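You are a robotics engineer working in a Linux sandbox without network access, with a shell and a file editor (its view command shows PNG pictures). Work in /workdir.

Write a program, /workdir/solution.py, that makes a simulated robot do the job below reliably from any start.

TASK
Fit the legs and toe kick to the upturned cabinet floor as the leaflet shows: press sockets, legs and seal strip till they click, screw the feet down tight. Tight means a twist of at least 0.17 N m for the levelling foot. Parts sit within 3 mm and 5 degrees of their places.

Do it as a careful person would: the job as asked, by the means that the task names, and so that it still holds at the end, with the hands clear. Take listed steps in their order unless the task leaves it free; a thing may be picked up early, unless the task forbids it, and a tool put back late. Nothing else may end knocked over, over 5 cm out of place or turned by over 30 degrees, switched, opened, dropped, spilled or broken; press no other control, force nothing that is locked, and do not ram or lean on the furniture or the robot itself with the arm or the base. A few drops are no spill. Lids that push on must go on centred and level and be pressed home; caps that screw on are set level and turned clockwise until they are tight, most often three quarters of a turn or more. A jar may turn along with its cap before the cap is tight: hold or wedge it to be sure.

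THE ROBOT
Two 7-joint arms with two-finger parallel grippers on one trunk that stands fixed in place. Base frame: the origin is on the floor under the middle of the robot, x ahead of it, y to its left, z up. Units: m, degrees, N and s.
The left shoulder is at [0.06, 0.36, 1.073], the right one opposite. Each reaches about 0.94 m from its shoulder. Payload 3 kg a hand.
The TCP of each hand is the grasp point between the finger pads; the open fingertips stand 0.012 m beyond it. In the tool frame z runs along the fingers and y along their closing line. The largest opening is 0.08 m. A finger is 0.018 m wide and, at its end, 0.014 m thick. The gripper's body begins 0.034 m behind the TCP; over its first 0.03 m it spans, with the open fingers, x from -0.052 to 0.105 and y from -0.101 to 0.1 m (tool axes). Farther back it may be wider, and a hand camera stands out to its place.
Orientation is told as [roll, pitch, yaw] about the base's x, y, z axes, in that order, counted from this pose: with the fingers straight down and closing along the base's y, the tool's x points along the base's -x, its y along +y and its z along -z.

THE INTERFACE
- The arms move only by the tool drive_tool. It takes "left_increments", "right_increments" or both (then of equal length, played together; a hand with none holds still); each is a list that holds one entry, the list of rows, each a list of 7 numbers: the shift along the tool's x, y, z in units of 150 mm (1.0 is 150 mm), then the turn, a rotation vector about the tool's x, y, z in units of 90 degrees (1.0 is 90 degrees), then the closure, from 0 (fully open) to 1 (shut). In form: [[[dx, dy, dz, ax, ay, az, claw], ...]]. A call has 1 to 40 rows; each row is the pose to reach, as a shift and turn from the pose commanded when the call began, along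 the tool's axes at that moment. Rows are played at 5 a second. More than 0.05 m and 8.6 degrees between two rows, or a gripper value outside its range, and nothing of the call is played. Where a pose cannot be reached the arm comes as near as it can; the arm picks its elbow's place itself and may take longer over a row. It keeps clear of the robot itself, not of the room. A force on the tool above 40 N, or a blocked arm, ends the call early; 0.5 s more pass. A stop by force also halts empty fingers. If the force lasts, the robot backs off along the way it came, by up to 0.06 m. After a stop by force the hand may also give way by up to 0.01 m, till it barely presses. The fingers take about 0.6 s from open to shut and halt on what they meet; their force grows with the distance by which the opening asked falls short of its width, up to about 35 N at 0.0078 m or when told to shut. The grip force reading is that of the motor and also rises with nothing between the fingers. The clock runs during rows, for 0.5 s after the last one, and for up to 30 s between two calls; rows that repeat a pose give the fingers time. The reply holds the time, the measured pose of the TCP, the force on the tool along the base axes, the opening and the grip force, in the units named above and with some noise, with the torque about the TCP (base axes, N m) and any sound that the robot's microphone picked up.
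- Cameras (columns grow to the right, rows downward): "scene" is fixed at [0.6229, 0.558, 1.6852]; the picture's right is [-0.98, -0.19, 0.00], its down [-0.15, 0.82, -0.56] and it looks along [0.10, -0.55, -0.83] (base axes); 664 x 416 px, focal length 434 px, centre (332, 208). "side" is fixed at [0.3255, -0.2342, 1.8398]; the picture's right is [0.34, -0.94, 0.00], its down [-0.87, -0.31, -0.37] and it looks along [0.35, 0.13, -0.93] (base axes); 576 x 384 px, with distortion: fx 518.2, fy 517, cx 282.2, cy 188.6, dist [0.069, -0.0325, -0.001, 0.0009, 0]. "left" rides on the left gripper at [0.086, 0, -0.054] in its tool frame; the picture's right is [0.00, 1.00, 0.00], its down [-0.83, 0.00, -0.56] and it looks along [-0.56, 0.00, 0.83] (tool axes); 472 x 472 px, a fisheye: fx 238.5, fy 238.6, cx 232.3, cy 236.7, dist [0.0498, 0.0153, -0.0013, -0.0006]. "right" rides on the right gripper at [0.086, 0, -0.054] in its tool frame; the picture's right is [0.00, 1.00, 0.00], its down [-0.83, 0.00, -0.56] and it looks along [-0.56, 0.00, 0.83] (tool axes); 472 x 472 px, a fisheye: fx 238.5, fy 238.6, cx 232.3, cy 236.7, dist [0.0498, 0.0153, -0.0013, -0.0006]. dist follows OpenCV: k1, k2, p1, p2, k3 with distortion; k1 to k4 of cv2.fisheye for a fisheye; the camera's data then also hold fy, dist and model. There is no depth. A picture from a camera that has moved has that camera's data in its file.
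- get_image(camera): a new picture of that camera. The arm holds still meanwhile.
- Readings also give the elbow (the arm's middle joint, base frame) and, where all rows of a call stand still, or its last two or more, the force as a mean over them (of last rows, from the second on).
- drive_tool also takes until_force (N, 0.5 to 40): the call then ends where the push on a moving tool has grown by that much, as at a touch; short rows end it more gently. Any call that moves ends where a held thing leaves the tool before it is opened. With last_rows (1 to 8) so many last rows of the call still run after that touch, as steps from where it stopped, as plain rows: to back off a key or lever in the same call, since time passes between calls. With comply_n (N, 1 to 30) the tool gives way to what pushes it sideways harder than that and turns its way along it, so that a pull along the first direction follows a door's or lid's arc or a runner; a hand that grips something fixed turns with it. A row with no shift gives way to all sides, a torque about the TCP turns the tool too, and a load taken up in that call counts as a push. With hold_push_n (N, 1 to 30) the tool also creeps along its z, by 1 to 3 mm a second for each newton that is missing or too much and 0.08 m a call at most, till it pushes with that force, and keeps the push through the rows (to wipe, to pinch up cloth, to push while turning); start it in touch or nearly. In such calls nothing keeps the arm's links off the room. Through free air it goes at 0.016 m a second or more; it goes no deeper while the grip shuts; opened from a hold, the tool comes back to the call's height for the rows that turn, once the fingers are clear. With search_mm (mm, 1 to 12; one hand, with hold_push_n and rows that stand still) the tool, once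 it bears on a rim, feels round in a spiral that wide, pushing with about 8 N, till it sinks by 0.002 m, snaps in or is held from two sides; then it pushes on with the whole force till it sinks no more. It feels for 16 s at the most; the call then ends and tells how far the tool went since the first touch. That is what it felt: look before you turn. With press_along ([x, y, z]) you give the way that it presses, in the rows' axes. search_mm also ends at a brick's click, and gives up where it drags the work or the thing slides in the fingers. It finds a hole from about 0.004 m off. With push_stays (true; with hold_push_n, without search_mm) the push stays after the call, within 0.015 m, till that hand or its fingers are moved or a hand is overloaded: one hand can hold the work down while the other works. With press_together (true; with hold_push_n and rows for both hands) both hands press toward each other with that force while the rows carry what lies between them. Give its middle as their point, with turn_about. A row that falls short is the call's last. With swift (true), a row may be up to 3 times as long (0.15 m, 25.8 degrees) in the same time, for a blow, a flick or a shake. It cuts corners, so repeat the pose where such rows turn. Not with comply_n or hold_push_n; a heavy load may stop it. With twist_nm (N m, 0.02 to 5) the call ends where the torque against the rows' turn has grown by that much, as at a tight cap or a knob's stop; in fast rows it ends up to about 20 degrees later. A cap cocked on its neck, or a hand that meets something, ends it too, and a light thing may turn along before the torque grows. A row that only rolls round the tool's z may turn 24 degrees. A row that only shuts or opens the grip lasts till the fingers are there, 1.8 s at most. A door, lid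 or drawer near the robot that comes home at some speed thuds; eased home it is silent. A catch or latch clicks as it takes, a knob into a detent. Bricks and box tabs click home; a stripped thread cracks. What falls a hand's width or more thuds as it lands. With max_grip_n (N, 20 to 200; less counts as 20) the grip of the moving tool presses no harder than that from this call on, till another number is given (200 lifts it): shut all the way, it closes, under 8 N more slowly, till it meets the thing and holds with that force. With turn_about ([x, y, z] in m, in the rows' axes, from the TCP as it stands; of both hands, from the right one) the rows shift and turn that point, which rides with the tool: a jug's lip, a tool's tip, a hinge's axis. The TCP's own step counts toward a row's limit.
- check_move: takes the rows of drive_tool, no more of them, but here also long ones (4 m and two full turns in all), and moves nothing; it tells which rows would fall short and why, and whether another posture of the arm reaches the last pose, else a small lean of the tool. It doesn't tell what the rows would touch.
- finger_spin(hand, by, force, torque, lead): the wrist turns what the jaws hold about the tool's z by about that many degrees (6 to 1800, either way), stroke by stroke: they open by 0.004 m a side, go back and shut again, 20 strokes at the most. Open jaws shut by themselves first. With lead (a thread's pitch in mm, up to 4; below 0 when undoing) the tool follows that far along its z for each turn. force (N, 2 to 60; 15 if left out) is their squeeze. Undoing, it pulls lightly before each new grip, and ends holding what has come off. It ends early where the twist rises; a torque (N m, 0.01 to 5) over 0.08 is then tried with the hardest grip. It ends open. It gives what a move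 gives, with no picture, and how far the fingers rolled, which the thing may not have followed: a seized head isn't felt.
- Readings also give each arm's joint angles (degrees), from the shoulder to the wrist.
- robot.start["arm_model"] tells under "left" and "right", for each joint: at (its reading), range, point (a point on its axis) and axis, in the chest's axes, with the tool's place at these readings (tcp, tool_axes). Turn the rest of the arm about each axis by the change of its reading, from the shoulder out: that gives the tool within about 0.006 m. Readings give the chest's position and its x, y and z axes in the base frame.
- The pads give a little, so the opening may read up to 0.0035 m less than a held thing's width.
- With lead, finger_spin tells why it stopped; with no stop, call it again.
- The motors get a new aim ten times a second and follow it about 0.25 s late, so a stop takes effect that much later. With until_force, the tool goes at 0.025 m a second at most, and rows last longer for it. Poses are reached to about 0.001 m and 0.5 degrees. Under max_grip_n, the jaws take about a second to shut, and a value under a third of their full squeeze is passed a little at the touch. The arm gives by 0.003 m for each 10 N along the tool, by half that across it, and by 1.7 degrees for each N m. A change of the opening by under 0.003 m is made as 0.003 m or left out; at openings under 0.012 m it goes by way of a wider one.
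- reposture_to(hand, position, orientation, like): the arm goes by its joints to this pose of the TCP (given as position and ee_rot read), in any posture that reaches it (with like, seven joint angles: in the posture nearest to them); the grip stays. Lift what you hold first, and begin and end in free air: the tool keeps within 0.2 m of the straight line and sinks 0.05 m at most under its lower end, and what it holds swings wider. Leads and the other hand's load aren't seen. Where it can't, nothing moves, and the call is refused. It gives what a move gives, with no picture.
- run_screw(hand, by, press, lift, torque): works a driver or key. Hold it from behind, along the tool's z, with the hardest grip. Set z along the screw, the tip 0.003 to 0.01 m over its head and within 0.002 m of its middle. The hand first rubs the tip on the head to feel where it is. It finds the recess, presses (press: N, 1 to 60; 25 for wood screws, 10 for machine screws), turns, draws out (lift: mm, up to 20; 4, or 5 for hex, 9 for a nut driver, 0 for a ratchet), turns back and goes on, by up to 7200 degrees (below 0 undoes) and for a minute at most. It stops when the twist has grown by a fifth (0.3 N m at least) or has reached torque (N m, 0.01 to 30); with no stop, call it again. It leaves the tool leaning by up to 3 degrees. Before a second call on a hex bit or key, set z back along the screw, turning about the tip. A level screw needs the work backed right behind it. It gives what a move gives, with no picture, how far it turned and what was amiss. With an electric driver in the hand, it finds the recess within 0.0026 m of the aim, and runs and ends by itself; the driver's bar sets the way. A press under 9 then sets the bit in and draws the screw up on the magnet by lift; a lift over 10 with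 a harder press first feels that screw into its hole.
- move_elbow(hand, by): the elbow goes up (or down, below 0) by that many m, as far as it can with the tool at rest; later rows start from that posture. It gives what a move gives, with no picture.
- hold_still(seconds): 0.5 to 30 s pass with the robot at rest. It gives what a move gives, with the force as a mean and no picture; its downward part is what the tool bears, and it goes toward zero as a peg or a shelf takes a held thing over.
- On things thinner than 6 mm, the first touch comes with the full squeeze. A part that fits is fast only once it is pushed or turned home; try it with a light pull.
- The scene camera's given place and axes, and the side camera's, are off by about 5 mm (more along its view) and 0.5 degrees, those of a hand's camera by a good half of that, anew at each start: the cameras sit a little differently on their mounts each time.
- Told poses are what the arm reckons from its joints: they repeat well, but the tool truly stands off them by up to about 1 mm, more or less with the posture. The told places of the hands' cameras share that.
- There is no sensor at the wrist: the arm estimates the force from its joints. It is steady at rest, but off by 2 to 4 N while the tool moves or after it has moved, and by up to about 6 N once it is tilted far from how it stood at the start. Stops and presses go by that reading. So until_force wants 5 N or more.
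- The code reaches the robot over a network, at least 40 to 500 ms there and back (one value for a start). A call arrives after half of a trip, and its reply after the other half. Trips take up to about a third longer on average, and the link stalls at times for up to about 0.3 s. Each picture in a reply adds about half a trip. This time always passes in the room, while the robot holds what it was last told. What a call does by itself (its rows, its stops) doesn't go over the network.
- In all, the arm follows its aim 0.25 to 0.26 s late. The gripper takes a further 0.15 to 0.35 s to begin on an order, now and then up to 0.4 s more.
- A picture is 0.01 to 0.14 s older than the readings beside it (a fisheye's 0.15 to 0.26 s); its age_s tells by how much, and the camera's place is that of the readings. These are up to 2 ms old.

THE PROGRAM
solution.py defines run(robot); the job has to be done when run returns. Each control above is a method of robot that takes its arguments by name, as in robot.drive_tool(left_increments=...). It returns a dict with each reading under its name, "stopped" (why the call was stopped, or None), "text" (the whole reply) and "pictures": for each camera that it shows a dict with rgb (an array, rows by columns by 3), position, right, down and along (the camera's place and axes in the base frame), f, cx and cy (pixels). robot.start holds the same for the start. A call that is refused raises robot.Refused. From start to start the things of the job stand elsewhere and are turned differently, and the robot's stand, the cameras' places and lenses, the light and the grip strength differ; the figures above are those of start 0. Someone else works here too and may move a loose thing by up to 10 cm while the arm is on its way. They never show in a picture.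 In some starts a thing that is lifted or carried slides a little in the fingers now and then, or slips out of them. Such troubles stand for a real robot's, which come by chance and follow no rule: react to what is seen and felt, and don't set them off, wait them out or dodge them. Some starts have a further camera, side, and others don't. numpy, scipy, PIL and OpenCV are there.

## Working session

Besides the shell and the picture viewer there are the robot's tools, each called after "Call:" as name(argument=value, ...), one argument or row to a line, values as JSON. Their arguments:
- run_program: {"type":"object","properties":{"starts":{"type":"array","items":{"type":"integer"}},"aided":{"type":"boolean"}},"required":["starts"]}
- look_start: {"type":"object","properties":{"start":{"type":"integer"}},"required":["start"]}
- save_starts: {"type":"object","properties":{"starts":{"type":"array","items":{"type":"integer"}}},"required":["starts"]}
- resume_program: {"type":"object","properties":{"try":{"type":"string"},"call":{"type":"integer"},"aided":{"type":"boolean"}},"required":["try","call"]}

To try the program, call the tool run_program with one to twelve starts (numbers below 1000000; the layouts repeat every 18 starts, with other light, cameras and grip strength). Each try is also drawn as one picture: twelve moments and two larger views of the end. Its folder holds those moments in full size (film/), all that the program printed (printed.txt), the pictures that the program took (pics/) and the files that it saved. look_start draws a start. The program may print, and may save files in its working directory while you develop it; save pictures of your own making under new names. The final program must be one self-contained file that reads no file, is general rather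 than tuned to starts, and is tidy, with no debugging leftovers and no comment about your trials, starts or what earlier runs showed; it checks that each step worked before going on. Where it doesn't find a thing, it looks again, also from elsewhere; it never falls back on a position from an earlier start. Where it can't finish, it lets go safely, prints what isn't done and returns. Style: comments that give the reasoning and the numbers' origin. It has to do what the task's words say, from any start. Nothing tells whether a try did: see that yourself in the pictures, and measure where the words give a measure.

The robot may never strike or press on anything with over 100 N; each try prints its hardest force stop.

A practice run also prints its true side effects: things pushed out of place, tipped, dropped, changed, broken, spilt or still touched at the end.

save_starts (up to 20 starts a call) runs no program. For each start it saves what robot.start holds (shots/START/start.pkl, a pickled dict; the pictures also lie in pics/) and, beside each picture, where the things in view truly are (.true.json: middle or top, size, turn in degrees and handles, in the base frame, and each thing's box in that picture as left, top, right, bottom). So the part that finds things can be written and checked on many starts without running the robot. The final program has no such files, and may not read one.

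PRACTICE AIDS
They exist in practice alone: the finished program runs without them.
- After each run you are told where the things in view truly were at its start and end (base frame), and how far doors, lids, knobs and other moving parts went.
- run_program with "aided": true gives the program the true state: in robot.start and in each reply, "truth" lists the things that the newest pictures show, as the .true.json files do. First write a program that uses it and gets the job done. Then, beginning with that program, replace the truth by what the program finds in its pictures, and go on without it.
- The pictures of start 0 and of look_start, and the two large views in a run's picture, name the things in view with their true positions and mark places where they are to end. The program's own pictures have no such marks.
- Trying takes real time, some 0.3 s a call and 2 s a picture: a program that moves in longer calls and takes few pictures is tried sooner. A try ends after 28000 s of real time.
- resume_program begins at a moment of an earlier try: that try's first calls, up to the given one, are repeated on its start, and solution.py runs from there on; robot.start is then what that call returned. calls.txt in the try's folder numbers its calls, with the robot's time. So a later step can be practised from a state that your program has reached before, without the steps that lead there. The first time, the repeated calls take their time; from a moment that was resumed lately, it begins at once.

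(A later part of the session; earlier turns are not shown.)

View /workdir/v/sc1.png

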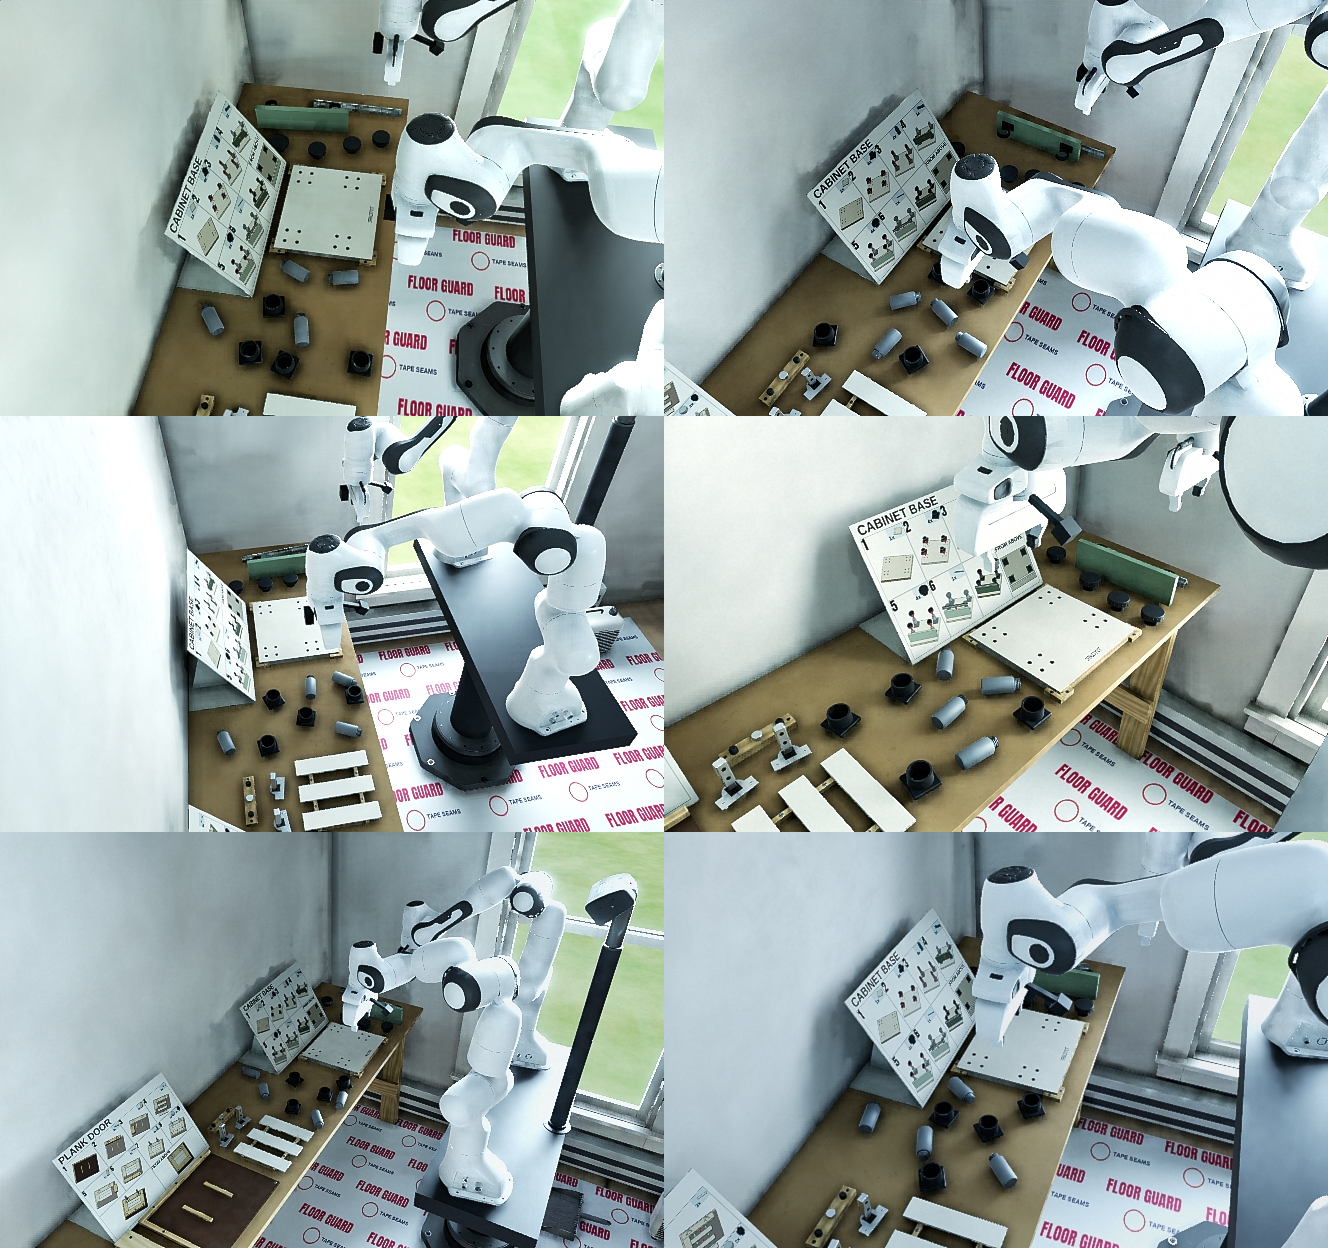

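View /workdir/v/sc2.png

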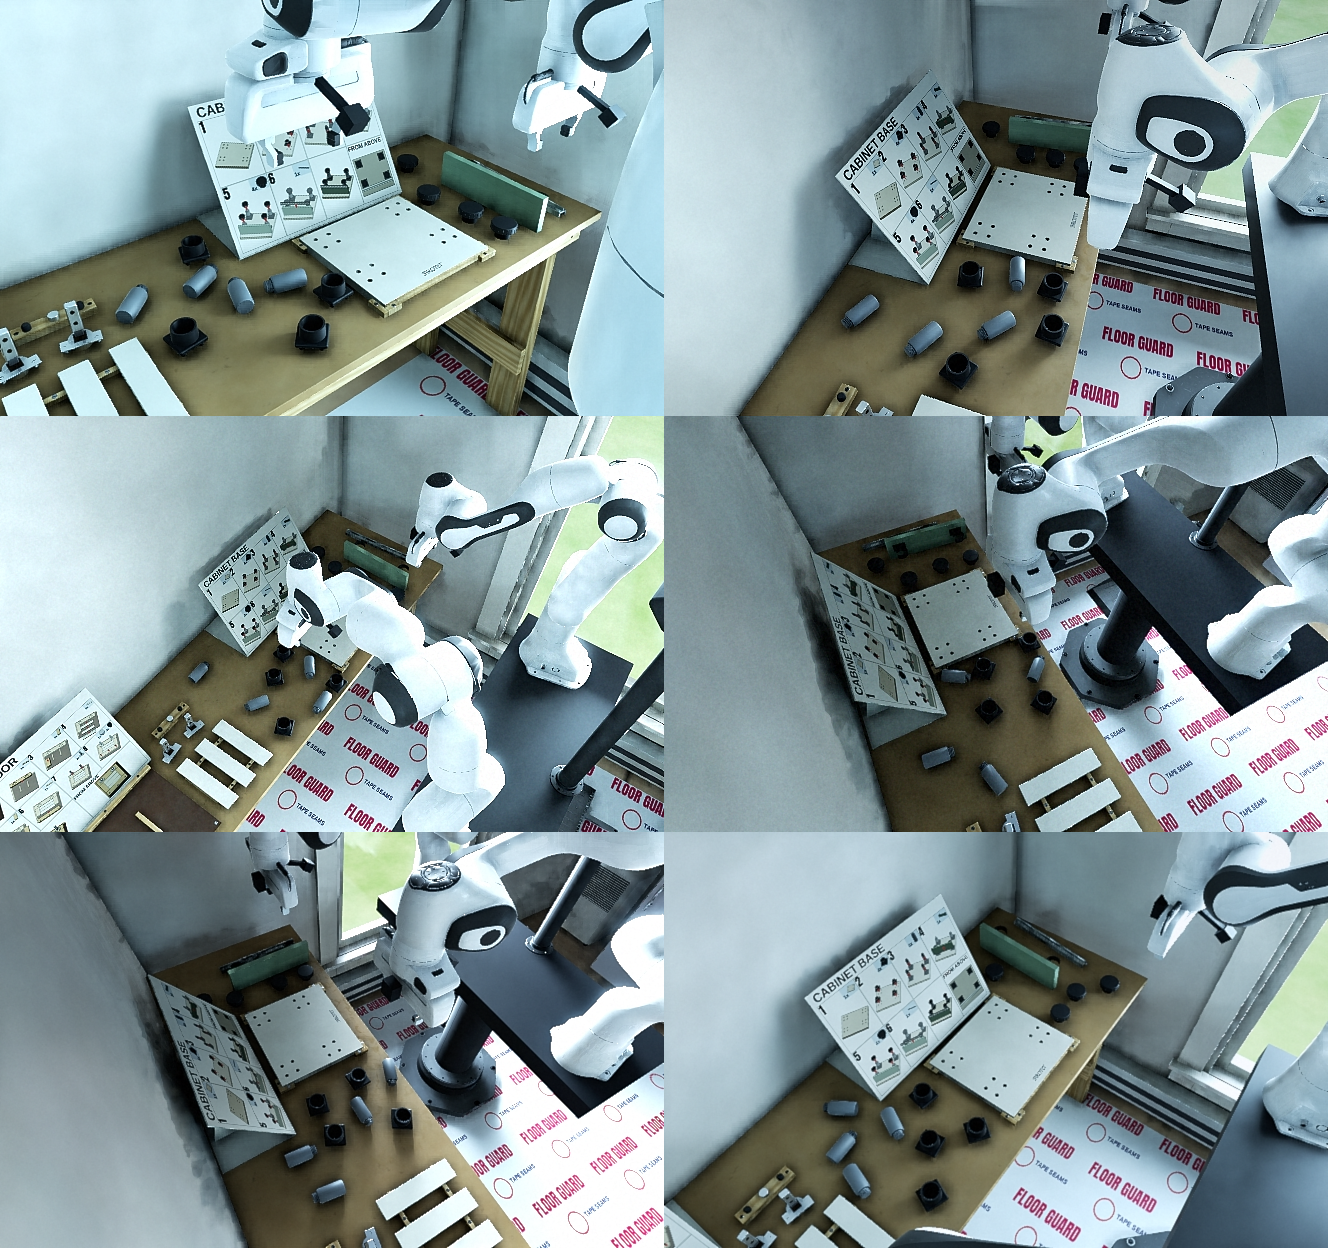

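```bash
cd /workdir; mkdir -p dev; cat > dev/base0.py <<'E'
import numpy as np, cv2, pickle
from scipy.spatial.transform import Rotation as Rot
DOWN = np.diag([-1.0, 1.0, -1.0])
def rpy(r,p,y): return Rot.from_euler('xyz',[r,p,y],degrees=True).as_matrix()@DOWN
def to_rpy(R): return Rot.from_matrix(R@DOWN).as_euler('xyz',degrees=True)
class Arm:
    def __init__(s, robot, hand, world):
        s.robot, s.hand, s.w = robot, hand, world
        s.claw = 1-s.get('opening')/0.08
        s.claw = min(1,max(0,s.claw))
    def get(s,k): return s.w['last'][s.hand+'_'+k]
    @property
    def p(s): return np.array(s.get('position'))
    @property
    def R(s): return rpy(*s.get('ee_rot'))
    def rows(s, pts, step=0.04, astep=7.5):
        p0,R0=s.p,s.R; p,R=p0,R0; out=[]
        for q,Q in pts:
            q=np.array(q,float)
            rv=Rot.from_matrix(R.T@Q).as_rotvec()
            n=max(1,int(np.ceil(max(np.linalg.norm(q-p)/step,np.degrees(np.linalg.norm(rv))/astep))))
            for i in range(1,n+1):
                pi=p+(q-p)*i/n; Ri=R@Rot.from_rotvec(rv*i/n).as_matrix()
                out.append([*(R0.T@(pi-p0)/0.15),*(Rot.from_matrix(R0.T@Ri).as_rotvec()/(np.pi/2)),s.claw])
            p,R=q,Q
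        return [[float(x) for x in r] for r in out]
    def play(s, rows, **kw):
        r=s.robot.drive_tool(**{s.hand+'_increments':[rows]},**kw)
        s.w['last']=r
        return r
    def move(s,p,R=None,step=0.04,astep=7.5,**kw):
        R=s.R if R is None else R
        while True:
            rows=s.rows([(p,R)],step,astep)
            r=s.play(rows[:40],**kw)
            if len(rows)<=40 or r['stopped']: break
        return r
    def grip(s,opening,n=1,**kw):
        s.claw=float(1-opening/0.08)
        return s.play([[0,0,0,0,0,0,s.claw]]*n,**kw)
    def look(s,name=None):
        r=s.robot.get_image(camera=s.hand)
        pic=r['pictures'][s.hand]
        if name: pickle.dump((pic,{k:v for k,v in r.items() if k!='pictures'}),open(name+'.pkl','wb'))
        return pic
CAM=np.array([0.086,0,-0.054])
E
cat > dev/e1.py <<'E'
def run(robot):
    w={'last':robot.start}
    print(robot.start.get('truth'))
    L=Arm(robot,'left',w); Rr=Arm(robot,'right',w)
    r=Rr.move([0.4,-0.5,1.05],rpy(0,0,0)); print(r['text']); print(list(r), list(r['pictures']))
    # leaflet plane guess: bottom (0.835,0.72) top (1.0,0.985)
    n=np.array([-0.85,0,0.53])
    for k,(y,t,d) in enumerate([(-0.03,0.5,0.26),(0.10,0.7,0.15),(0.0,0.7,0.15),(-0.10,0.7,0.15),(-0.18,0.7,0.15),(-0.18,0.3,0.17),(-0.1,0.3,0.17),(0.0,0.3,0.17),(0.1,0.3,0.17)]):
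        c=np.array([0.835+0.165*t,y,0.72+0.265*t])+n*d
        R=rpy(0,-35,0)
        r=L.move(c-R@CAM,R)
        print(k,r['stopped'],L.p,c-R@CAM,L.get('ee_rot'),L.get('joint angles'))
        pic=L.look(); print(pic['position'],pic['along'])
E
cat dev/base0.py dev/e1.py > solution.py
```

```text
(no output)
```

Call:
run_program(
  starts=[2],
  aided=true,
)

```text
start 2: the program ran to its end; ended at 16 s after 19 calls; force stops 0; side effects: none; picture: runs/002_start2/film.png
truly, at the start (base frame, m): toe kick board middle [0.835, -0.404, 0.76], turned -3.0 degrees; leg socket middle [0.575, 0.106, 0.74], turned 58.0 degrees; leg socket middle [0.715, 0.319, 0.74], turned 19.0 degrees; leg socket middle [0.637, 0.349, 0.74], turned 171.0 degrees; leg socket middle [0.686, 0.203, 0.74], turned 111.0 degrees; cabinet leg middle [0.69, 0.129, 0.736], turned 2.0 degrees; cabinet leg middle [0.606, 0.26, 0.736], turned -91.0 degrees; cabinet leg middle [0.805, 0.243, 0.736], turned 19.0 degrees; cabinet leg middle [0.876, 0.356, 0.736], turned -41.0 degrees; levelling foot middle [0.611, -0.287, 0.736], turned 30.0 degrees; levelling foot middle [0.721, -0.287, 0.736], turned -70.0 degrees; levelling foot middle [0.628, -0.395, 0.736], turned -101.0 degrees; levelling foot middle [0.827, -0.311, 0.736], turned 26.0 degrees; floor seal strip middle [0.714, -0.489, 0.73], turned 3.0 degrees; cabinet floor panel middle [0.688, -0.085, 0.729], turned -90.0 degrees; cabinet leg leaflet middle [0.93, -0.039, 0.853], turned -90.0 degrees
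truly, at the end (base frame, m): toe kick board middle [0.835, -0.404, 0.76], turned -3.0 degrees; leg socket middle [0.575, 0.106, 0.74], turned 58.0 degrees; leg socket middle [0.715, 0.319, 0.74], turned 19.0 degrees; leg socket middle [0.637, 0.349, 0.74], turned 171.0 degrees; leg socket middle [0.686, 0.203, 0.74], turned 111.0 degrees; cabinet leg middle [0.69, 0.129, 0.736], turned 2.0 degrees; cabinet leg middle [0.606, 0.26, 0.736], turned -91.0 degrees; cabinet leg middle [0.805, 0.243, 0.736], turned 19.0 degrees; cabinet leg middle [0.876, 0.356, 0.736], turned -41.0 degrees; levelling foot middle [0.611, -0.287, 0.736], turned 30.0 degrees; levelling foot middle [0.721, -0.287, 0.736], turned -70.0 degrees; levelling foot middle [0.628, -0.395, 0.736], turned -101.0 degrees; levelling foot middle [0.827, -0.311, 0.736], turned 26.0 degrees; floor seal strip middle [0.714, -0.489, 0.73], turned 3.0 degrees; cabinet leg leaflet middle [0.93, -0.039, 0.853], turned -90.0 degrees; cabinet floor panel middle [0.688, -0.085, 0.729], turned -90.0 degrees
ight_wrist_torque: [0.13, 0.04, 0.17]
right_opening: 0.08
right_finger_force: 0.1
right_joint angles: [-8.9, -31.7, -13.1, 152.2, -7.8, 59.0, -16.1]
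right_elbow: [-0.0391, -0.3628, 1.384]
right joints allow a turn about the tool's z of: [190.0, -240.0]
chest position: [0.0002, -0.0, 1.0728]
chest axes: [[1.0, -0.0001, -0.0001], [0.0001, 1.0, -0.0001], [0.0001, 0.0001, 1.0]]
['stopped', 'text', 'time_s', 'left_position', 'left_ee_rot', 'left_force', 'left_wrist_torque', 'left_opening', 'left_finger_force', 'left_joint angles', 'left_elbow', 'right_position', 'right_ee_rot', 'right_force', 'right_wrist_torque', 'right_opening', 'right_finger_force', 'right_joint angles', 'right_elbow', "right joints allow a turn about the tool's z of", 'chest position', 'chest axes', 'truth', 'pictures'] []
0 None [ 0.7979 -0.0294  0.9965] [ 0.7979202  -0.03        0.99539336] [0.0, -34.9, -0.1] [32.5, 44.3, -4.4, 74.1, -25.3, 33.4, 47.9]
[ 0.6955 -0.0309  0.991 ] [ 9.335e-01  5.000e-04 -3.587e-01]
1 None [0.9238 0.0985 0.9909] [0.9244202  0.1        0.99009336] [0.0, -34.9, 0.1] [17.7, 67.4, 1.3, 35.3, -16.1, 44.8, 26.1]
[0.822  0.0979 0.9858] [ 9.341e-01  5.000e-04 -3.570e-01]
2 None [0.9228 0.0881 0.9895] [0.9244202  0.         0.99009336] [-0.1, -35.0, 0.1] [18.9, 72.2, 0.2, 26.7, -14.7, 48.5, 25.5]
[0.8208 0.0875 0.9846] [ 9.346e-01 -3.000e-04 -3.558e-01]
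3 None [0.9228 0.0874 0.9884] [ 0.9244202  -0.1         0.99009336] [-0.1, -35.0, 0.0] [19.2, 73.2, -0.2, 25.0, -14.1, 49.2, 25.3]
[0.8204 0.0866 0.9839] [ 9.348e-01 -5.000e-04 -3.552e-01]
4 None [0.921  0.0824 0.9894] [ 0.9244202  -0.18        0.99009336] [-0.1, -35.1, 0.1] [20.0, 71.5, -1.9, 28.0, -12.7, 47.9, 25.8]
[0.819  0.0818 0.9842] [ 9.349e-01  3.000e-04 -3.548e-01]
5 None [0.9096 0.0501 0.9768] [ 0.8414202  -0.18        0.89469336] [-0.1, -35.1, 0.1] [22.8, 73.8, -3.7, 25.6, -12.4, 48.5, 28.4]
[0.8075 0.0496 0.9717] [ 0.9352 -0.     -0.3541]
6 None [ 0.8615 -0.049   0.9225] [ 0.8414202  -0.1         0.89469336] [-0.1, -35.2, 0.1] [31.9, 77.9, -9.8, 25.5, -11.5, 46.9, 38.2]
[ 0.7594 -0.0491  0.9171] [ 9.351e-01  3.000e-04 -3.543e-01]
7 None [8.410e-01 7.000e-04 8.949e-01] [0.8414202  0.         0.89469336] [-0.2, -35.3, 0.1] [32.2, 58.8, -10.3, 65.1, -17.1, 26.2, 42.7]
[7.390e-01 3.000e-04 8.904e-01] [ 9.359e-01 -7.000e-04 -3.524e-01]
8 None [0.8419 0.0997 0.8945] [0.8414202  0.1        0.89469336] [-0.1, -34.6, -0.1] [25.0, 50.5, -8.8, 80.5, -17.2, 17.5, 36.2]
[0.7401 0.1001 0.8905] [ 0.932  -0.0012 -0.3623]
```

```bash
cd /workdir; ls runs/002_start2 runs/002_start2/*/; cat runs/002_start2/calls.txt; head -c 5000 runs/002_start2/printed.txt
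```

```text
runs/002_start2:
calls.txt
film
film.png
pics
printed.txt
solution.py

runs/002_start2/film/:
00_0s.png
01_0s.png
02_6s.png
03_6s.png
04_6s.png
05_6s.png
06_12s.png
07_12s.png
08_12s.png
09_12s.png
10_16s.png
11_16s.png

runs/002_start2/pics/:
000_left.json
000_left.png
000_right.json
000_right.png
000_scene.json
000_scene.png
000_side.json
000_side.png
003_left.json
003_left.png
006_left.json
006_left.png
008_left.json
008_left.png
010_left.json
010_left.png
012_left.json
012_left.png
015_left.json
015_left.png
017_left.json
017_left.png
019_left.json
019_left.png
021_left.json
021_left.png
1 2.0 s drive_tool
2 4.0 s drive_tool
3 4.1 s get_image
4 6.5 s drive_tool
5 6.6 s get_image
6 7.5 s drive_tool
7 7.6 s get_image
8 9.2 s drive_tool
9 9.2 s get_image
10 10.2 s drive_tool
11 10.3 s get_image
12 11.5 s drive_tool
13 11.6 s get_image
14 13.1 s drive_tool
15 13.1 s get_image
16 14.5 s drive_tool
17 14.6 s get_image
18 15.8 s drive_tool
19 15.9 s get_image
[{'name': 'toe kick board', 'centre': [0.835, -0.404, 0.76], 'size': [0.268, 0.066, 0.08], 'yaw': -3.0, 'tilt': 0, 'foot_top_z': [0.72, 0.8]}, {'name': 'leg socket', 'centre': [0.575, 0.106, 0.74], 'size': [0.052, 0.052, 0.04], 'yaw': 58.0, 'tilt': 0, 'foot_top_z': [0.72, 0.76]}, {'name': 'leg socket', 'centre': [0.715, 0.319, 0.74], 'size': [0.052, 0.052, 0.04], 'yaw': 19.0, 'tilt': 0, 'foot_top_z': [0.72, 0.76]}, {'name': 'leg socket', 'centre': [0.637, 0.349, 0.74], 'size': [0.052, 0.052, 0.04], 'yaw': 171.0, 'tilt': 0, 'foot_top_z': [0.72, 0.76]}, {'name': 'leg socket', 'centre': [0.686, 0.203, 0.74], 'size': [0.052, 0.052, 0.04], 'yaw': 111.0, 'tilt': 0, 'foot_top_z': [0.72, 0.76]}, {'name': 'cabinet leg', 'centre': [0.69, 0.129, 0.736], 'size': [0.032, 0.032, 0.074], 'yaw': 2.0, 'tilt': 90, 'foot_top_z':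 [0.72, 0.752]}, {'name': 'cabinet leg', 'centre': [0.606, 0.26, 0.736], 'size': [0.032, 0.032, 0.074], 'yaw': -91.0, 'tilt': 90, 'foot_top_z': [0.72, 0.752]}, {'name': 'cabinet leg', 'centre': [0.805, 0.243, 0.736], 'size': [0.032, 0.032, 0.074], 'yaw': 19.0, 'tilt': 90, 'foot_top_z': [0.72, 0.752]}, {'name': 'cabinet leg', 'centre': [0.876, 0.356, 0.736], 'size': [0.032, 0.032, 0.074], 'yaw': -41.0, 'tilt': 90, 'foot_top_z': [0.72, 0.752]}, {'name': 'levelling foot', 'centre': [0.611, -0.287, 0.736], 'size': [0.051, 0.051, 0.032], 'yaw': 30.0, 'tilt': 0, 'foot_top_z': [0.72, 0.752]}, {'name': 'levelling foot', 'centre': [0.721, -0.287, 0.736], 'size': [0.051, 0.051, 0.032], 'yaw': -70.0, 'tilt': 0, 'foot_top_z': [0.72, 0.752]}, {'name': 'levelling foot', 'centre': [0.628, -0.395, 0.736], 'size': [0.051, 0.051, 0.032], 'yaw': -101.0, 'tilt': 0, 'foot_top_z': [0.72, 0.752]}, {'name': 'levelling foot', 'centre': [0.827, -0.311, 0.736], 'size': [0.051, 0.051, 0.032], 'yaw': 26.0, 'tilt': 0, 'foot_top_z': [0.72, 0.752]}, {'name': 'floor seal strip', 'centre': [0.714, -0.489, 0.73], 'size': [0.268, 0.021, 0.021], 'yaw': 3.0, 'tilt': 0, 'foot_top_z': [0.72, 0.741]}, {'name': 'cabinet floor panel', 'centre': [0.688, -0.085, 0.729], 'size': [0.268, 0.25, 0.018], 'yaw': -90.0, 'tilt': 0, 'foot_top_z': [0.72, 0.738]}, {'name': 'cabinet leg leaflet', 'centre': [0.93, -0.039, 0.853], 'size': [0.42, 0.193, 0.265], 'yaw': -90.0, 'tilt': 0, 'foot_top_z': [0.72, 0.985]}]
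time_s: 2.0
left_position: [0.6158, 0.127, 1.0449]
left_ee_rot: [0.0, 0.1, 0.0]
left_force: [0.3, -0.6, 0.7]
left_wrist_torque: [-0.01, -0.04, 0.11]
left_opening: 0.08
left_finger_force: 0.0
left_joint angles: [17.9, 10.7, 5.1, 108.6, -1.1, 60.8, 23.5]
left_elbow: [0.1909, 0.31, 1.3681]
right_position: [0.3998, -0.5004, 1.0501]
right_ee_rot: [0.1, -0.1, 0.0]
right_force: [0.3, -0.4, -1.5]
right_wrist_torque: [0.13, 0.04, 0.17]
right_opening: 0.08
right_finger_force: 0.1
right_joint angles: [-8.9, -31.7, -13.1, 152.2, -7.8, 59.0, -16.1]
right_elbow: [-0.0391, -0.3628, 1.384]
right joints allow a turn about the tool's z of: [190.0, -240.0]
chest position: [0.0002, -0.0, 1.0728]
chest axes: [[1.0, -0.0001, -0.0001], [0.0001, 1.0, -0.0001], [0.0001, 0.0001, 1.0]]
['stopped', 'text', 'time_s', 'left_position', 'left_ee_rot', 'left_force', 'left_wrist_torque', 'left_opening', 'left_finger_force', 'left_joint angles', 'left_elbow', 'right_position', 'right_ee_rot', 'right_force', 'right_wrist_torque', 'right_opening', 'right_finger_force', 'right_joint angles', 'right_elbow', "right joints allow a turn about the tool's z of", 'chest position', 'chest axes', 'truth', 'pictures'] []
0 None [ 0.7979 -0.0294  0.9965] [ 0.7979202  -0.03        0.99539336] [0.0, -34.9, -0.1] [32.5, 44.3, -4.4, 74.1, -25.3, 33.4, 47.9]
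[ 0.6955 -0.0309  0.991 ] [ 9.335e-01  5.000e-04 -3.587e-01]
1 None [0.9238 0.0985 0.9909] [0.9244202  0.1        0.99009336] [0.0, -34.9, 0.1] [17.7, 67.4, 1.3, 35.3, -16.1, 44.8, 26.1]
[0.822  0.0979 0.9858] [ 9.341e-01  5.000e-04 -3.570e-01]
2 None [0.9228 0.0881 0.9895] [0.9244202  0.         0.99009336] [-0.1, -35.0, 0.1] [18.9, 72.2, 0.2, 26.7, -14.7, 48.5, 25.5]
[0.8208 0.0875 0.9846] [ 9.346e-01 -3.000e-04 -3.558e-01]
3 None [0.9228 0.0874 0.9884] [ 0.9244202  -0.1         0.99009336] [-0.1, -35.0, 0.0] [19.2, 73.2, -0.2, 25.0, -14.1, 49.2, 25.3]
[0.8204 0.0866 0.9839] [ 9.348e-01 -5.000e-04 -3.552e-01]
4 None [0.921  0.0824 0.9894] [ 0.9244202  -0.18        0.99009336] [-0.1, -35.1, 0.1] [20.0, 71.5, -1.9, 28.0, -12.7, 47.9, 25.8]
[0.819  0.0818 0.9842] [ 9.349e-01  3.000e-04 -3.548e-01]
5 None [0.9096 0.0501 0.9768] [ 0.8414202  -0.18        0.89469336] [-0.1, -35.1, 0.1] [22.8, 73.8, -3.7, 25.6, -12.4, 48.5, 28.4]
[0.8075 0.0496 0.9717] [ 0.9352 -0.     -0.3541]
6 None [ 0.8615 -0.049   0.9225] [ 0.8414202  -0.1         0.89469336] [-0.1, -35.2, 0.1] [31.9, 77.9, -9.8, 25.5, -11.5, 46.9, 38.2]
[ 0.7594 -0.0491  0.9171] [ 9.351e-01  3.000e-04 -3.543e-01]
7 None [8.410e-01 7.000e-04 8.949e-01] [0.8414202  0.         0.89469336] [-0.2, -35.3, 0.1] [32.2, 58.8, -10.3, 65.1, -17.1, 26.2, 42.7]
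[7.390e-01 3.000e-04 8.904e-01] [ 9.359e-01 -7.000
```

View /workdir/runs/002_start2/film.png

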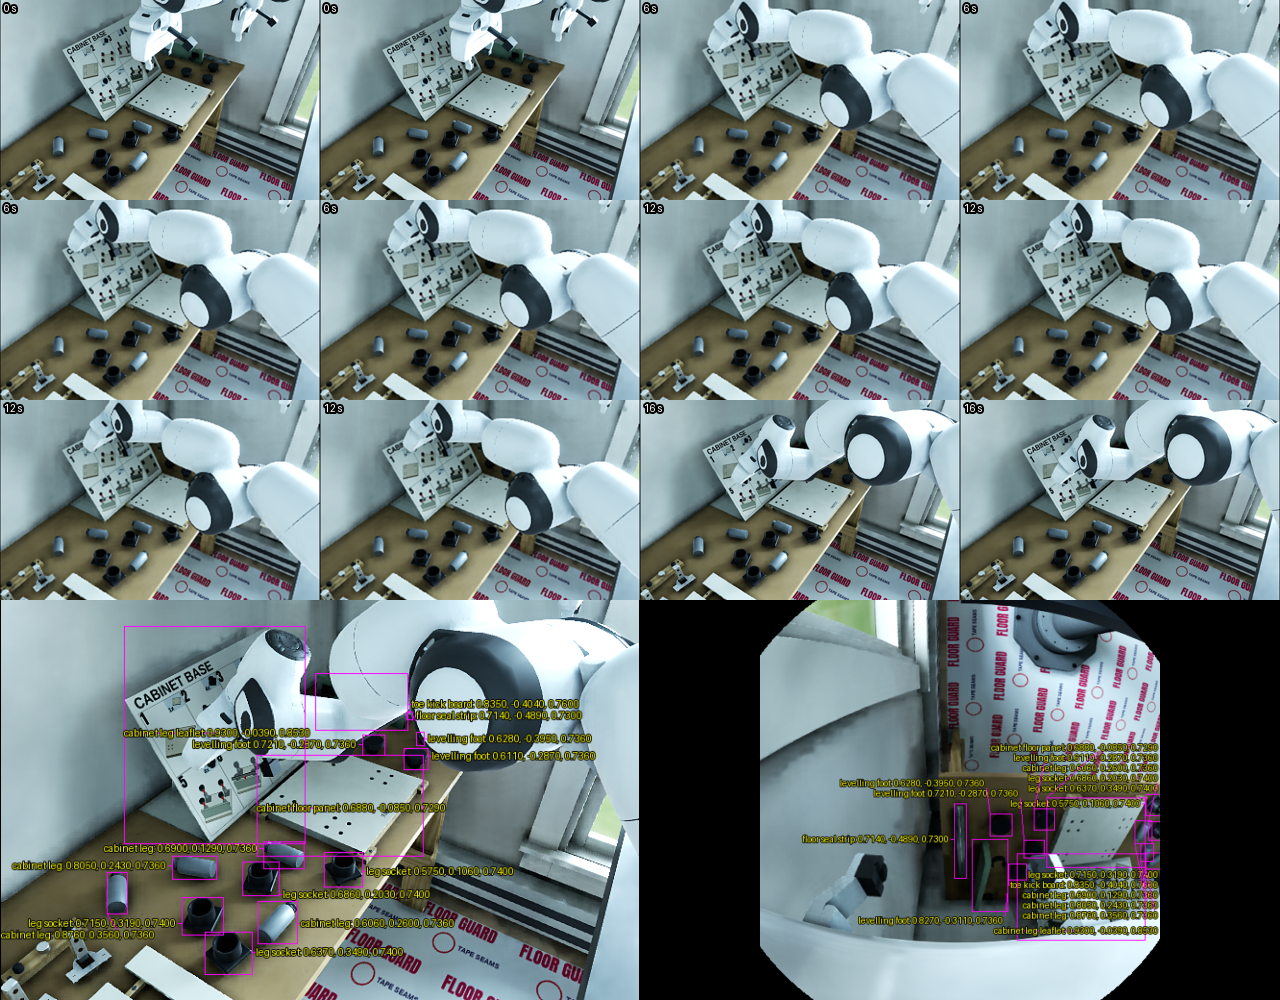

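```bash
cd /workdir; python3 -c "
import cv2,numpy as np
d='runs/002_start2/pics/'
for n in ['003','017','019','021','006']:
    im=cv2.rotate(cv2.imread(d+n+'_left.png'),cv2.ROTATE_180)
    cv2.imwrite('v/l'+n+'.png',cv2.resize(im,None,fx=2.5,fy=2.5,interpolation=cv2.INTER_CUBIC))
"
```

```text
(no output)
```

View /workdir/v/l003.png

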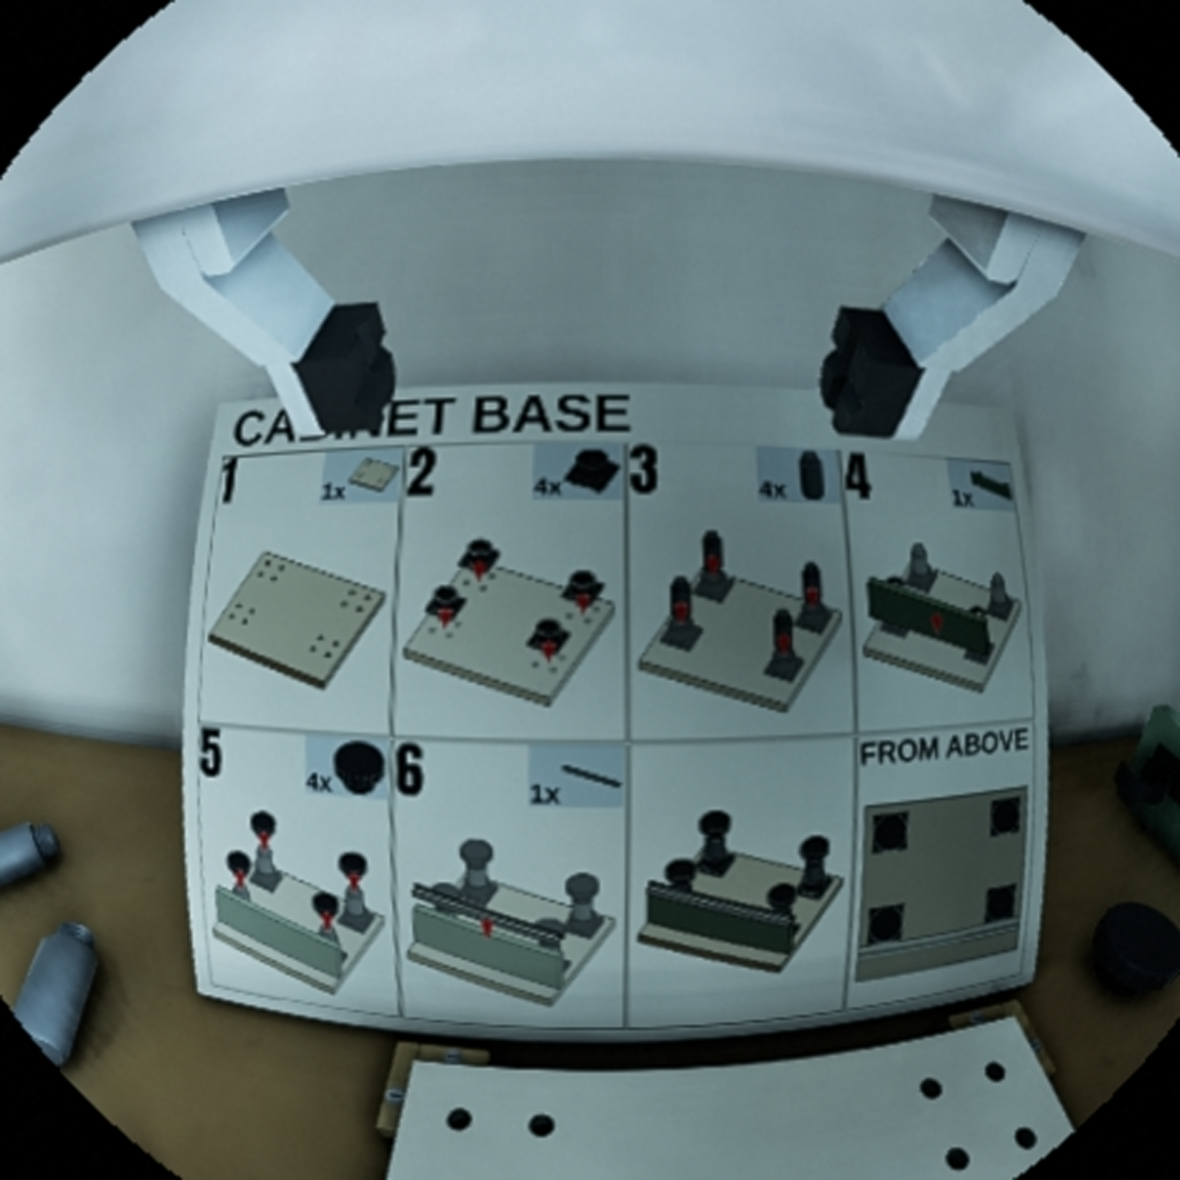

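View /workdir/v/l017.png

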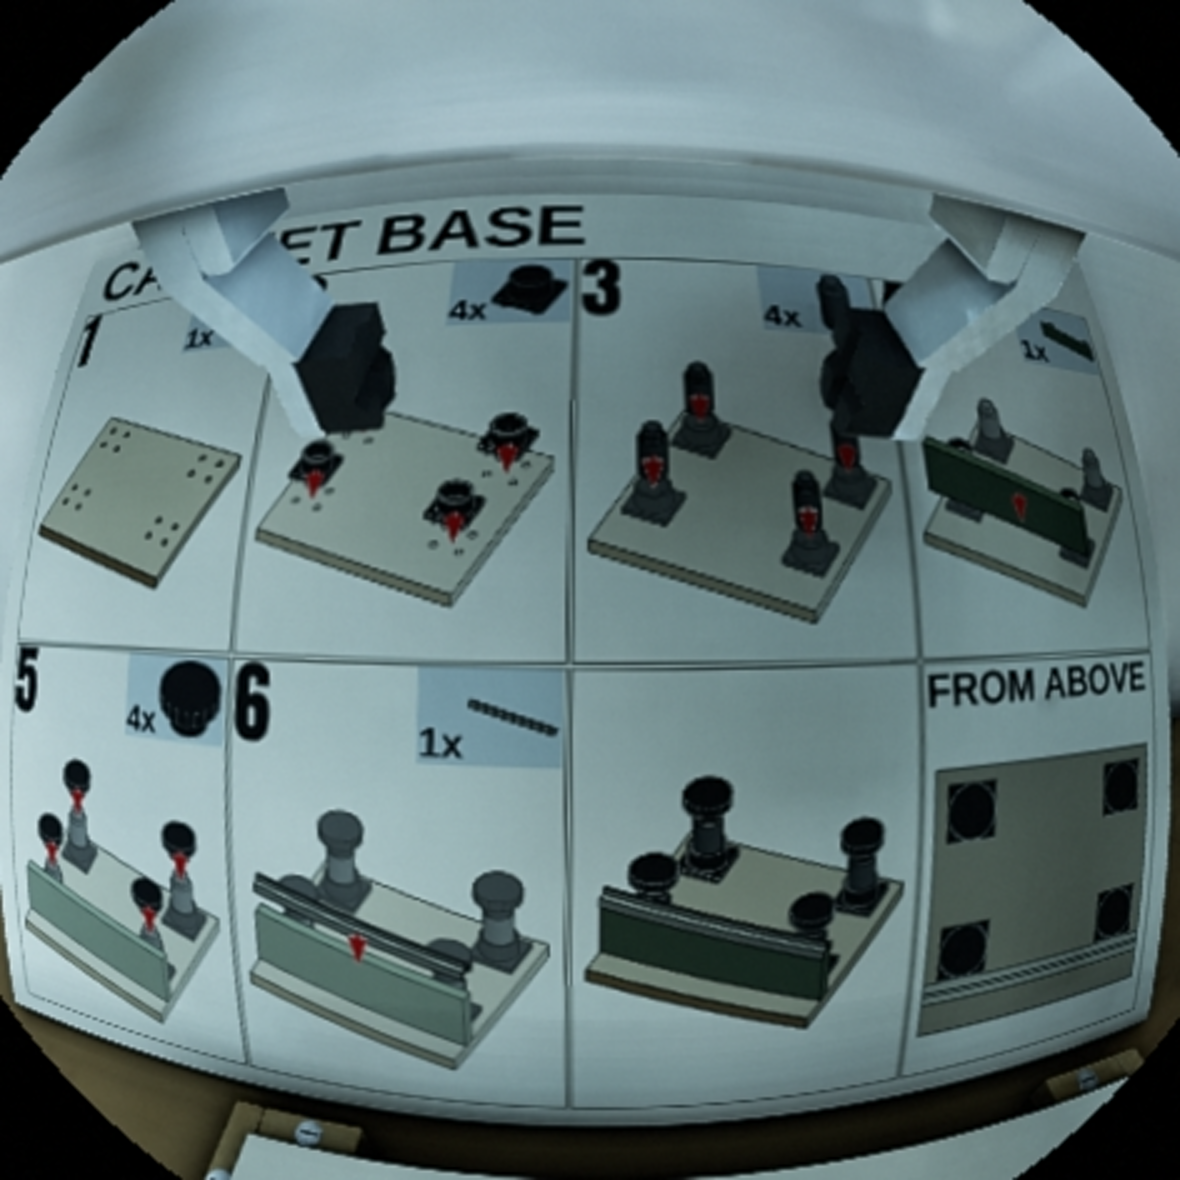

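```bash
cd /workdir; cat > dev/e2.py <<'E'
def view(A,target,d,pitch,yaw,name=None):
    R=rpy(0,pitch,yaw)
    al=R@np.array([-0.40,0,0.917])
    c=np.array(target)-al*d
    p=c-R@CAM
    if np.linalg.norm((p-A.p)[:2])>0.05: 
        A.move([*A.p[:2],max(A.p[2],0.92)],A.R); A.move([*p[:2],max(p[2],0.92)],R)
    r=A.move(p,R)
    pic=A.look(name)
    print(A.hand,target,r['stopped'],A.p,p.round(3),A.get('ee_rot'),A.get('joint angles'))
def run(robot):
    w={'last':robot.start}
    L=Arm(robot,'left',w); Rr=Arm(robot,'right',w)
    L.move([0.45,0.3,1.05],rpy(0,0,0))
    view(Rr,[0.88,-0.09,0.8],0.19,-25,0)
    view(Rr,[0.88,-0.16,0.8],0.19,-25,0)
    view(Rr,[0.91,-0.16,0.88],0.15,-45,0)
    view(Rr,[0.69,-0.085,0.738],0.3,20,0)
    view(Rr,[0.62,-0.165,0.738],0.13,0,0)
    view(Rr,[0.611,-0.287,0.738],0.13,0,0)
    view(Rr,[0.611,-0.287,0.738],0.12,-30,0)
    view(Rr,[0.74,-0.40,0.77],0.17,20,0)
    view(Rr,[0.74,-0.40,0.77],0.15,-20,0)
    view(Rr,[0.58,-0.495,0.73],0.12,0,0)
    view(Rr,[0.58,-0.495,0.73],0.11,-40,0)
    view(Rr,[0.78,-0.40,0.77],0.2,-10,-70)
    view(Rr,[0.70,-0.49,0.73],0.2,10,-70)
    Rr.move([0.4,-0.4,1.05],rpy(0,0,0))
    view(L,[0.575,0.106,0.74],0.14,15,0)
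    view(L,[0.575,0.106,0.74],0.12,-40,0)
    view(L,[0.606,0.26,0.74],0.12,-10,0)
    view(L,[0.69,0.129,0.74],0.13,-10,0)
    view(L,[0.70,0.25,0.74],0.3,20,0)
    view(L,[0.85,0.3,0.74],0.15,-10,0)
E
cat dev/base0.py dev/e2.py > solution.py
```

```text
(no output)
```

Call:
run_program(
  starts=[2],
)

```text
start 2: the program ran to its end; ended at 83 s after 72 calls; force stops 0; side effects: none; picture: runs/003_start2/film.png
truly, at the start (base frame, m): toe kick board middle [0.835, -0.404, 0.76], turned -3.0 degrees; leg socket middle [0.575, 0.106, 0.74], turned 58.0 degrees; leg socket middle [0.715, 0.319, 0.74], turned 19.0 degrees; leg socket middle [0.637, 0.349, 0.74], turned 171.0 degrees; leg socket middle [0.686, 0.203, 0.74], turned 111.0 degrees; cabinet leg middle [0.69, 0.129, 0.736], turned 2.0 degrees; cabinet leg middle [0.606, 0.26, 0.736], turned -91.0 degrees; cabinet leg middle [0.805, 0.243, 0.736], turned 19.0 degrees; cabinet leg middle [0.876, 0.356, 0.736], turned -41.0 degrees; levelling foot middle [0.611, -0.287, 0.736], turned 30.0 degrees; levelling foot middle [0.721, -0.287, 0.736], turned -70.0 degrees; levelling foot middle [0.628, -0.395, 0.736], turned -101.0 degrees; levelling foot middle [0.827, -0.311, 0.736], turned 26.0 degrees; floor seal strip middle [0.714, -0.489, 0.73], turned 3.0 degrees; cabinet floor panel middle [0.688, -0.085, 0.729], turned -90.0 degrees; cabinet leg leaflet middle [0.93, -0.039, 0.853], turned -90.0 degrees
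truly, at the end (base frame, m): toe kick board middle [0.835, -0.404, 0.76], turned -3.0 degrees; leg socket middle [0.575, 0.106, 0.74], turned 58.0 degrees; leg socket middle [0.715, 0.319, 0.74], turned 19.0 degrees; leg socket middle [0.637, 0.349, 0.74], turned 171.0 degrees; leg socket middle [0.686, 0.203, 0.74], turned 111.0 degrees; cabinet leg middle [0.69, 0.129, 0.736], turned 2.0 degrees; cabinet leg middle [0.606, 0.26, 0.736], turned -91.0 degrees; cabinet leg middle [0.805, 0.243, 0.736], turned 19.0 degrees; cabinet leg middle [0.876, 0.356, 0.736], turned -41.0 degrees; levelling foot middle [0.611, -0.287, 0.736], turned 30.0 degrees; levelling foot middle [0.721, -0.287, 0.736], turned -70.0 degrees; levelling foot middle [0.628, -0.395, 0.736], turned -101.0 degrees; levelling foot middle [0.827, -0.311, 0.736], turned 26.0 degrees; floor seal strip middle [0.714, -0.489, 0.73], turned 3.0 degrees; press-in bumper middle [0.878, 0.453, 0.735], turned -90.0 degrees; cup hinge middle [0.807, 0.475, 0.759], turned -99.0 degrees
ne [ 0.8384 -0.1589  0.9132] [ 0.838 -0.16   0.913] [-0.1, -25.0, 0.3] [12.4, 46.0, 3.0, 81.2, -16.6, 29.5, 26.6]
right [0.91, -0.16, 0.88] None [ 0.8688 -0.1606  0.9575] [ 0.869 -0.16   0.957] [-0.1, -45.0, 0.0] [21.7, 45.9, -12.0, 84.2, -25.4, 7.7, 40.7]
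right [0.69, -0.085, 0.738] None [ 0.7343 -0.0844  0.958 ] [ 0.734 -0.085  0.957] [0.3, 20.1, 0.4] [16.8, 65.6, 10.8, 29.4, -2.1, 103.9, 22.4]
right [0.62, -0.165, 0.738] None [ 0.6532 -0.1647  0.8028] [ 0.654 -0.165  0.803] [-0.4, 0.2, 0.0] [7.7, 36.6, 10.8, 109.4, -11.6, 35.4, 25.9]
right [0.611, -0.287, 0.738] None [ 0.6448 -0.2881  0.803 ] [ 0.645 -0.287  0.803] [0.1, 0.3, 0.1] [-1.3, 31.9, 8.0, 117.6, -7.9, 31.3, 12.2]
right [0.611, -0.287, 0.738] None [ 0.6161 -0.287   0.8051] [ 0.616 -0.287  0.806] [-0.3, -30.1, 0.2] [26.2, 32.0, -20.3, 138.7, -14.0, -19.3, 25.9]
right [0.74, -0.4, 0.77] None [ 0.7904 -0.3993  0.8599] [ 0.792 -0.4    0.86 ] [-0.1, 20.0, 0.0] [-2.4, 74.5, -1.2, 26.6, 0.1, 98.8, -3.0]
right [0.74, -0.4, 0.77] None [ 0.7362 -0.4006  0.8583] [ 0.736 -0.4    0.857] [-0.3, -20.0, -0.1] [-3.9, 32.8, 0.5, 113.1, 2.4, 14.2, -5.6]
right [0.58, -0.495, 0.73] None [ 0.6178 -0.4956  0.7855] [ 0.618 -0.495  0.786] [0.1, 0.3, 0.1] [-11.6, 32.2, -1.9, 120.5, 2.2, 27.6, -15.3]
right [0.58, -0.495, 0.73] None [ 0.582  -0.4937  0.7924] [ 0.582 -0.495  0.793] [-0.6, -40.1, 0.4] [23.8, 32.9, -34.0, 130.0, 139.0, 26.1, -135.0]
right [0.78, -0.4, 0.77] None [ 0.7741 -0.3837  0.8988] [ 0.774 -0.384  0.898] [0.5, -10.1, -70.2] [43.3, 57.3, -58.2, 87.7, 44.1, 57.6, 47.7]
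right [0.7, -0.49, 0.73] None [ 0.7102 -0.5177  0.8556] [ 0.71  -0.517  0.856] [0.1, 9.7, -69.9] [24.0, 53.5, -51.1, 90.4, 51.8, 67.9, 26.9]
left [0.575, 0.106, 0.74] None [0.6235 0.1059 0.8047] [0.623 0.106 0.804] [-0.1, 14.9, 0.1] [18.4, 40.4, 5.1, 98.6, 3.1, 54.9, 20.6]
left [0.575, 0.106, 0.74] None [0.568  0.1061 0.807 ] [0.568 0.106 0.807] [0.2, -40.0, -0.1] [77.1, 45.6, -45.5, 138.6, -3.1, -22.9, 52.7]
left [0.606, 0.26, 0.74] None [0.6337 0.2604 0.8022] [0.634 0.26  0.802] [0.1, -10.0, -0.2] [26.7, 30.7, -14.5, 125.7, 18.1, 15.4, -2.4]
left [0.69, 0.129, 0.74] None [0.7128 0.1275 0.81  ] [0.712 0.129 0.81 ] [-0.2, -10.2, 0.0] [33.5, 43.1, -14.3, 100.4, 12.2, 28.5, 13.4]
left [0.7, 0.25, 0.74] None [0.7442 0.2496 0.9596] [0.744 0.25  0.959] [0.1, 20.2, -0.3] [17.6, 49.1, -16.0, 59.4, 13.5, 93.1, 2.8]
left [0.85, 0.3, 0.74] None [0.8619 0.2999 0.8273] [0.861 0.3   0.827] [-0.1, -10.3, 0.1] [14.7, 61.6, -16.4, 62.9, 17.9, 47.4, -3.0]
```

```bash
cd /workdir; cat > dev/mont.py <<'E'
import cv2,numpy as np,sys,glob,os
# usage: mont.py out dir scale cols [idx...]
out,d,sc,cols=sys.argv[1],sys.argv[2],float(sys.argv[3]),int(sys.argv[4])
fs=sorted(f for f in glob.glob(d+'/pics/*.png') if not os.path.basename(f).startswith('000'))
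idx=[]
for a in sys.argv[5:]:
    if ':' in a:
        x,y=a.split(':'); idx+=list(range(len(fs)))[int(x) if x else None:int(y) if y else None]
    else: idx.append(int(a))
ims=[]
for i in idx or range(len(fs)):
    im=cv2.imread(fs[i])
    if 'left' in fs[i][-10:] or 'right' in fs[i][-10:]: im=cv2.rotate(im,cv2.ROTATE_180)
    else: im=cv2.resize(im,(472,472))
    g=float(os.environ.get('G',1))
    im=(255*(im/255.)**g).astype(np.uint8)
    im=cv2.resize(im,None,fx=sc,fy=sc,interpolation=cv2.INTER_CUBIC if sc>1 else cv2.INTER_AREA)
    cv2.putText(im,f'{i} '+os.path.basename(fs[i])[:-4],(5,18),0,0.55,(0,0,255),2)
    ims.append(im)
while len(ims)%cols: ims.append(ims[0]*0)
cv2.imwrite(out,np.vstack([np.hstack(ims[i:i+cols]) for i in range(0,len(ims),cols)]))
print(len(fs))
E
G=0.6 python3 dev/mont.py v/a.png runs/003_start2 1.5 2 0:4; G=0.6 python3 dev/mont.py v/b.png runs/003_start2 1.5 2 5:9;  G=0.6 python3 dev/mont.py v/c.png runs/003_start2 1.5 2 9:13; G=0.6 python3 dev/mont.py v/d.png runs/003_start2 1.5 2 13 14 15 17
```

```text
19
19
19
19
```

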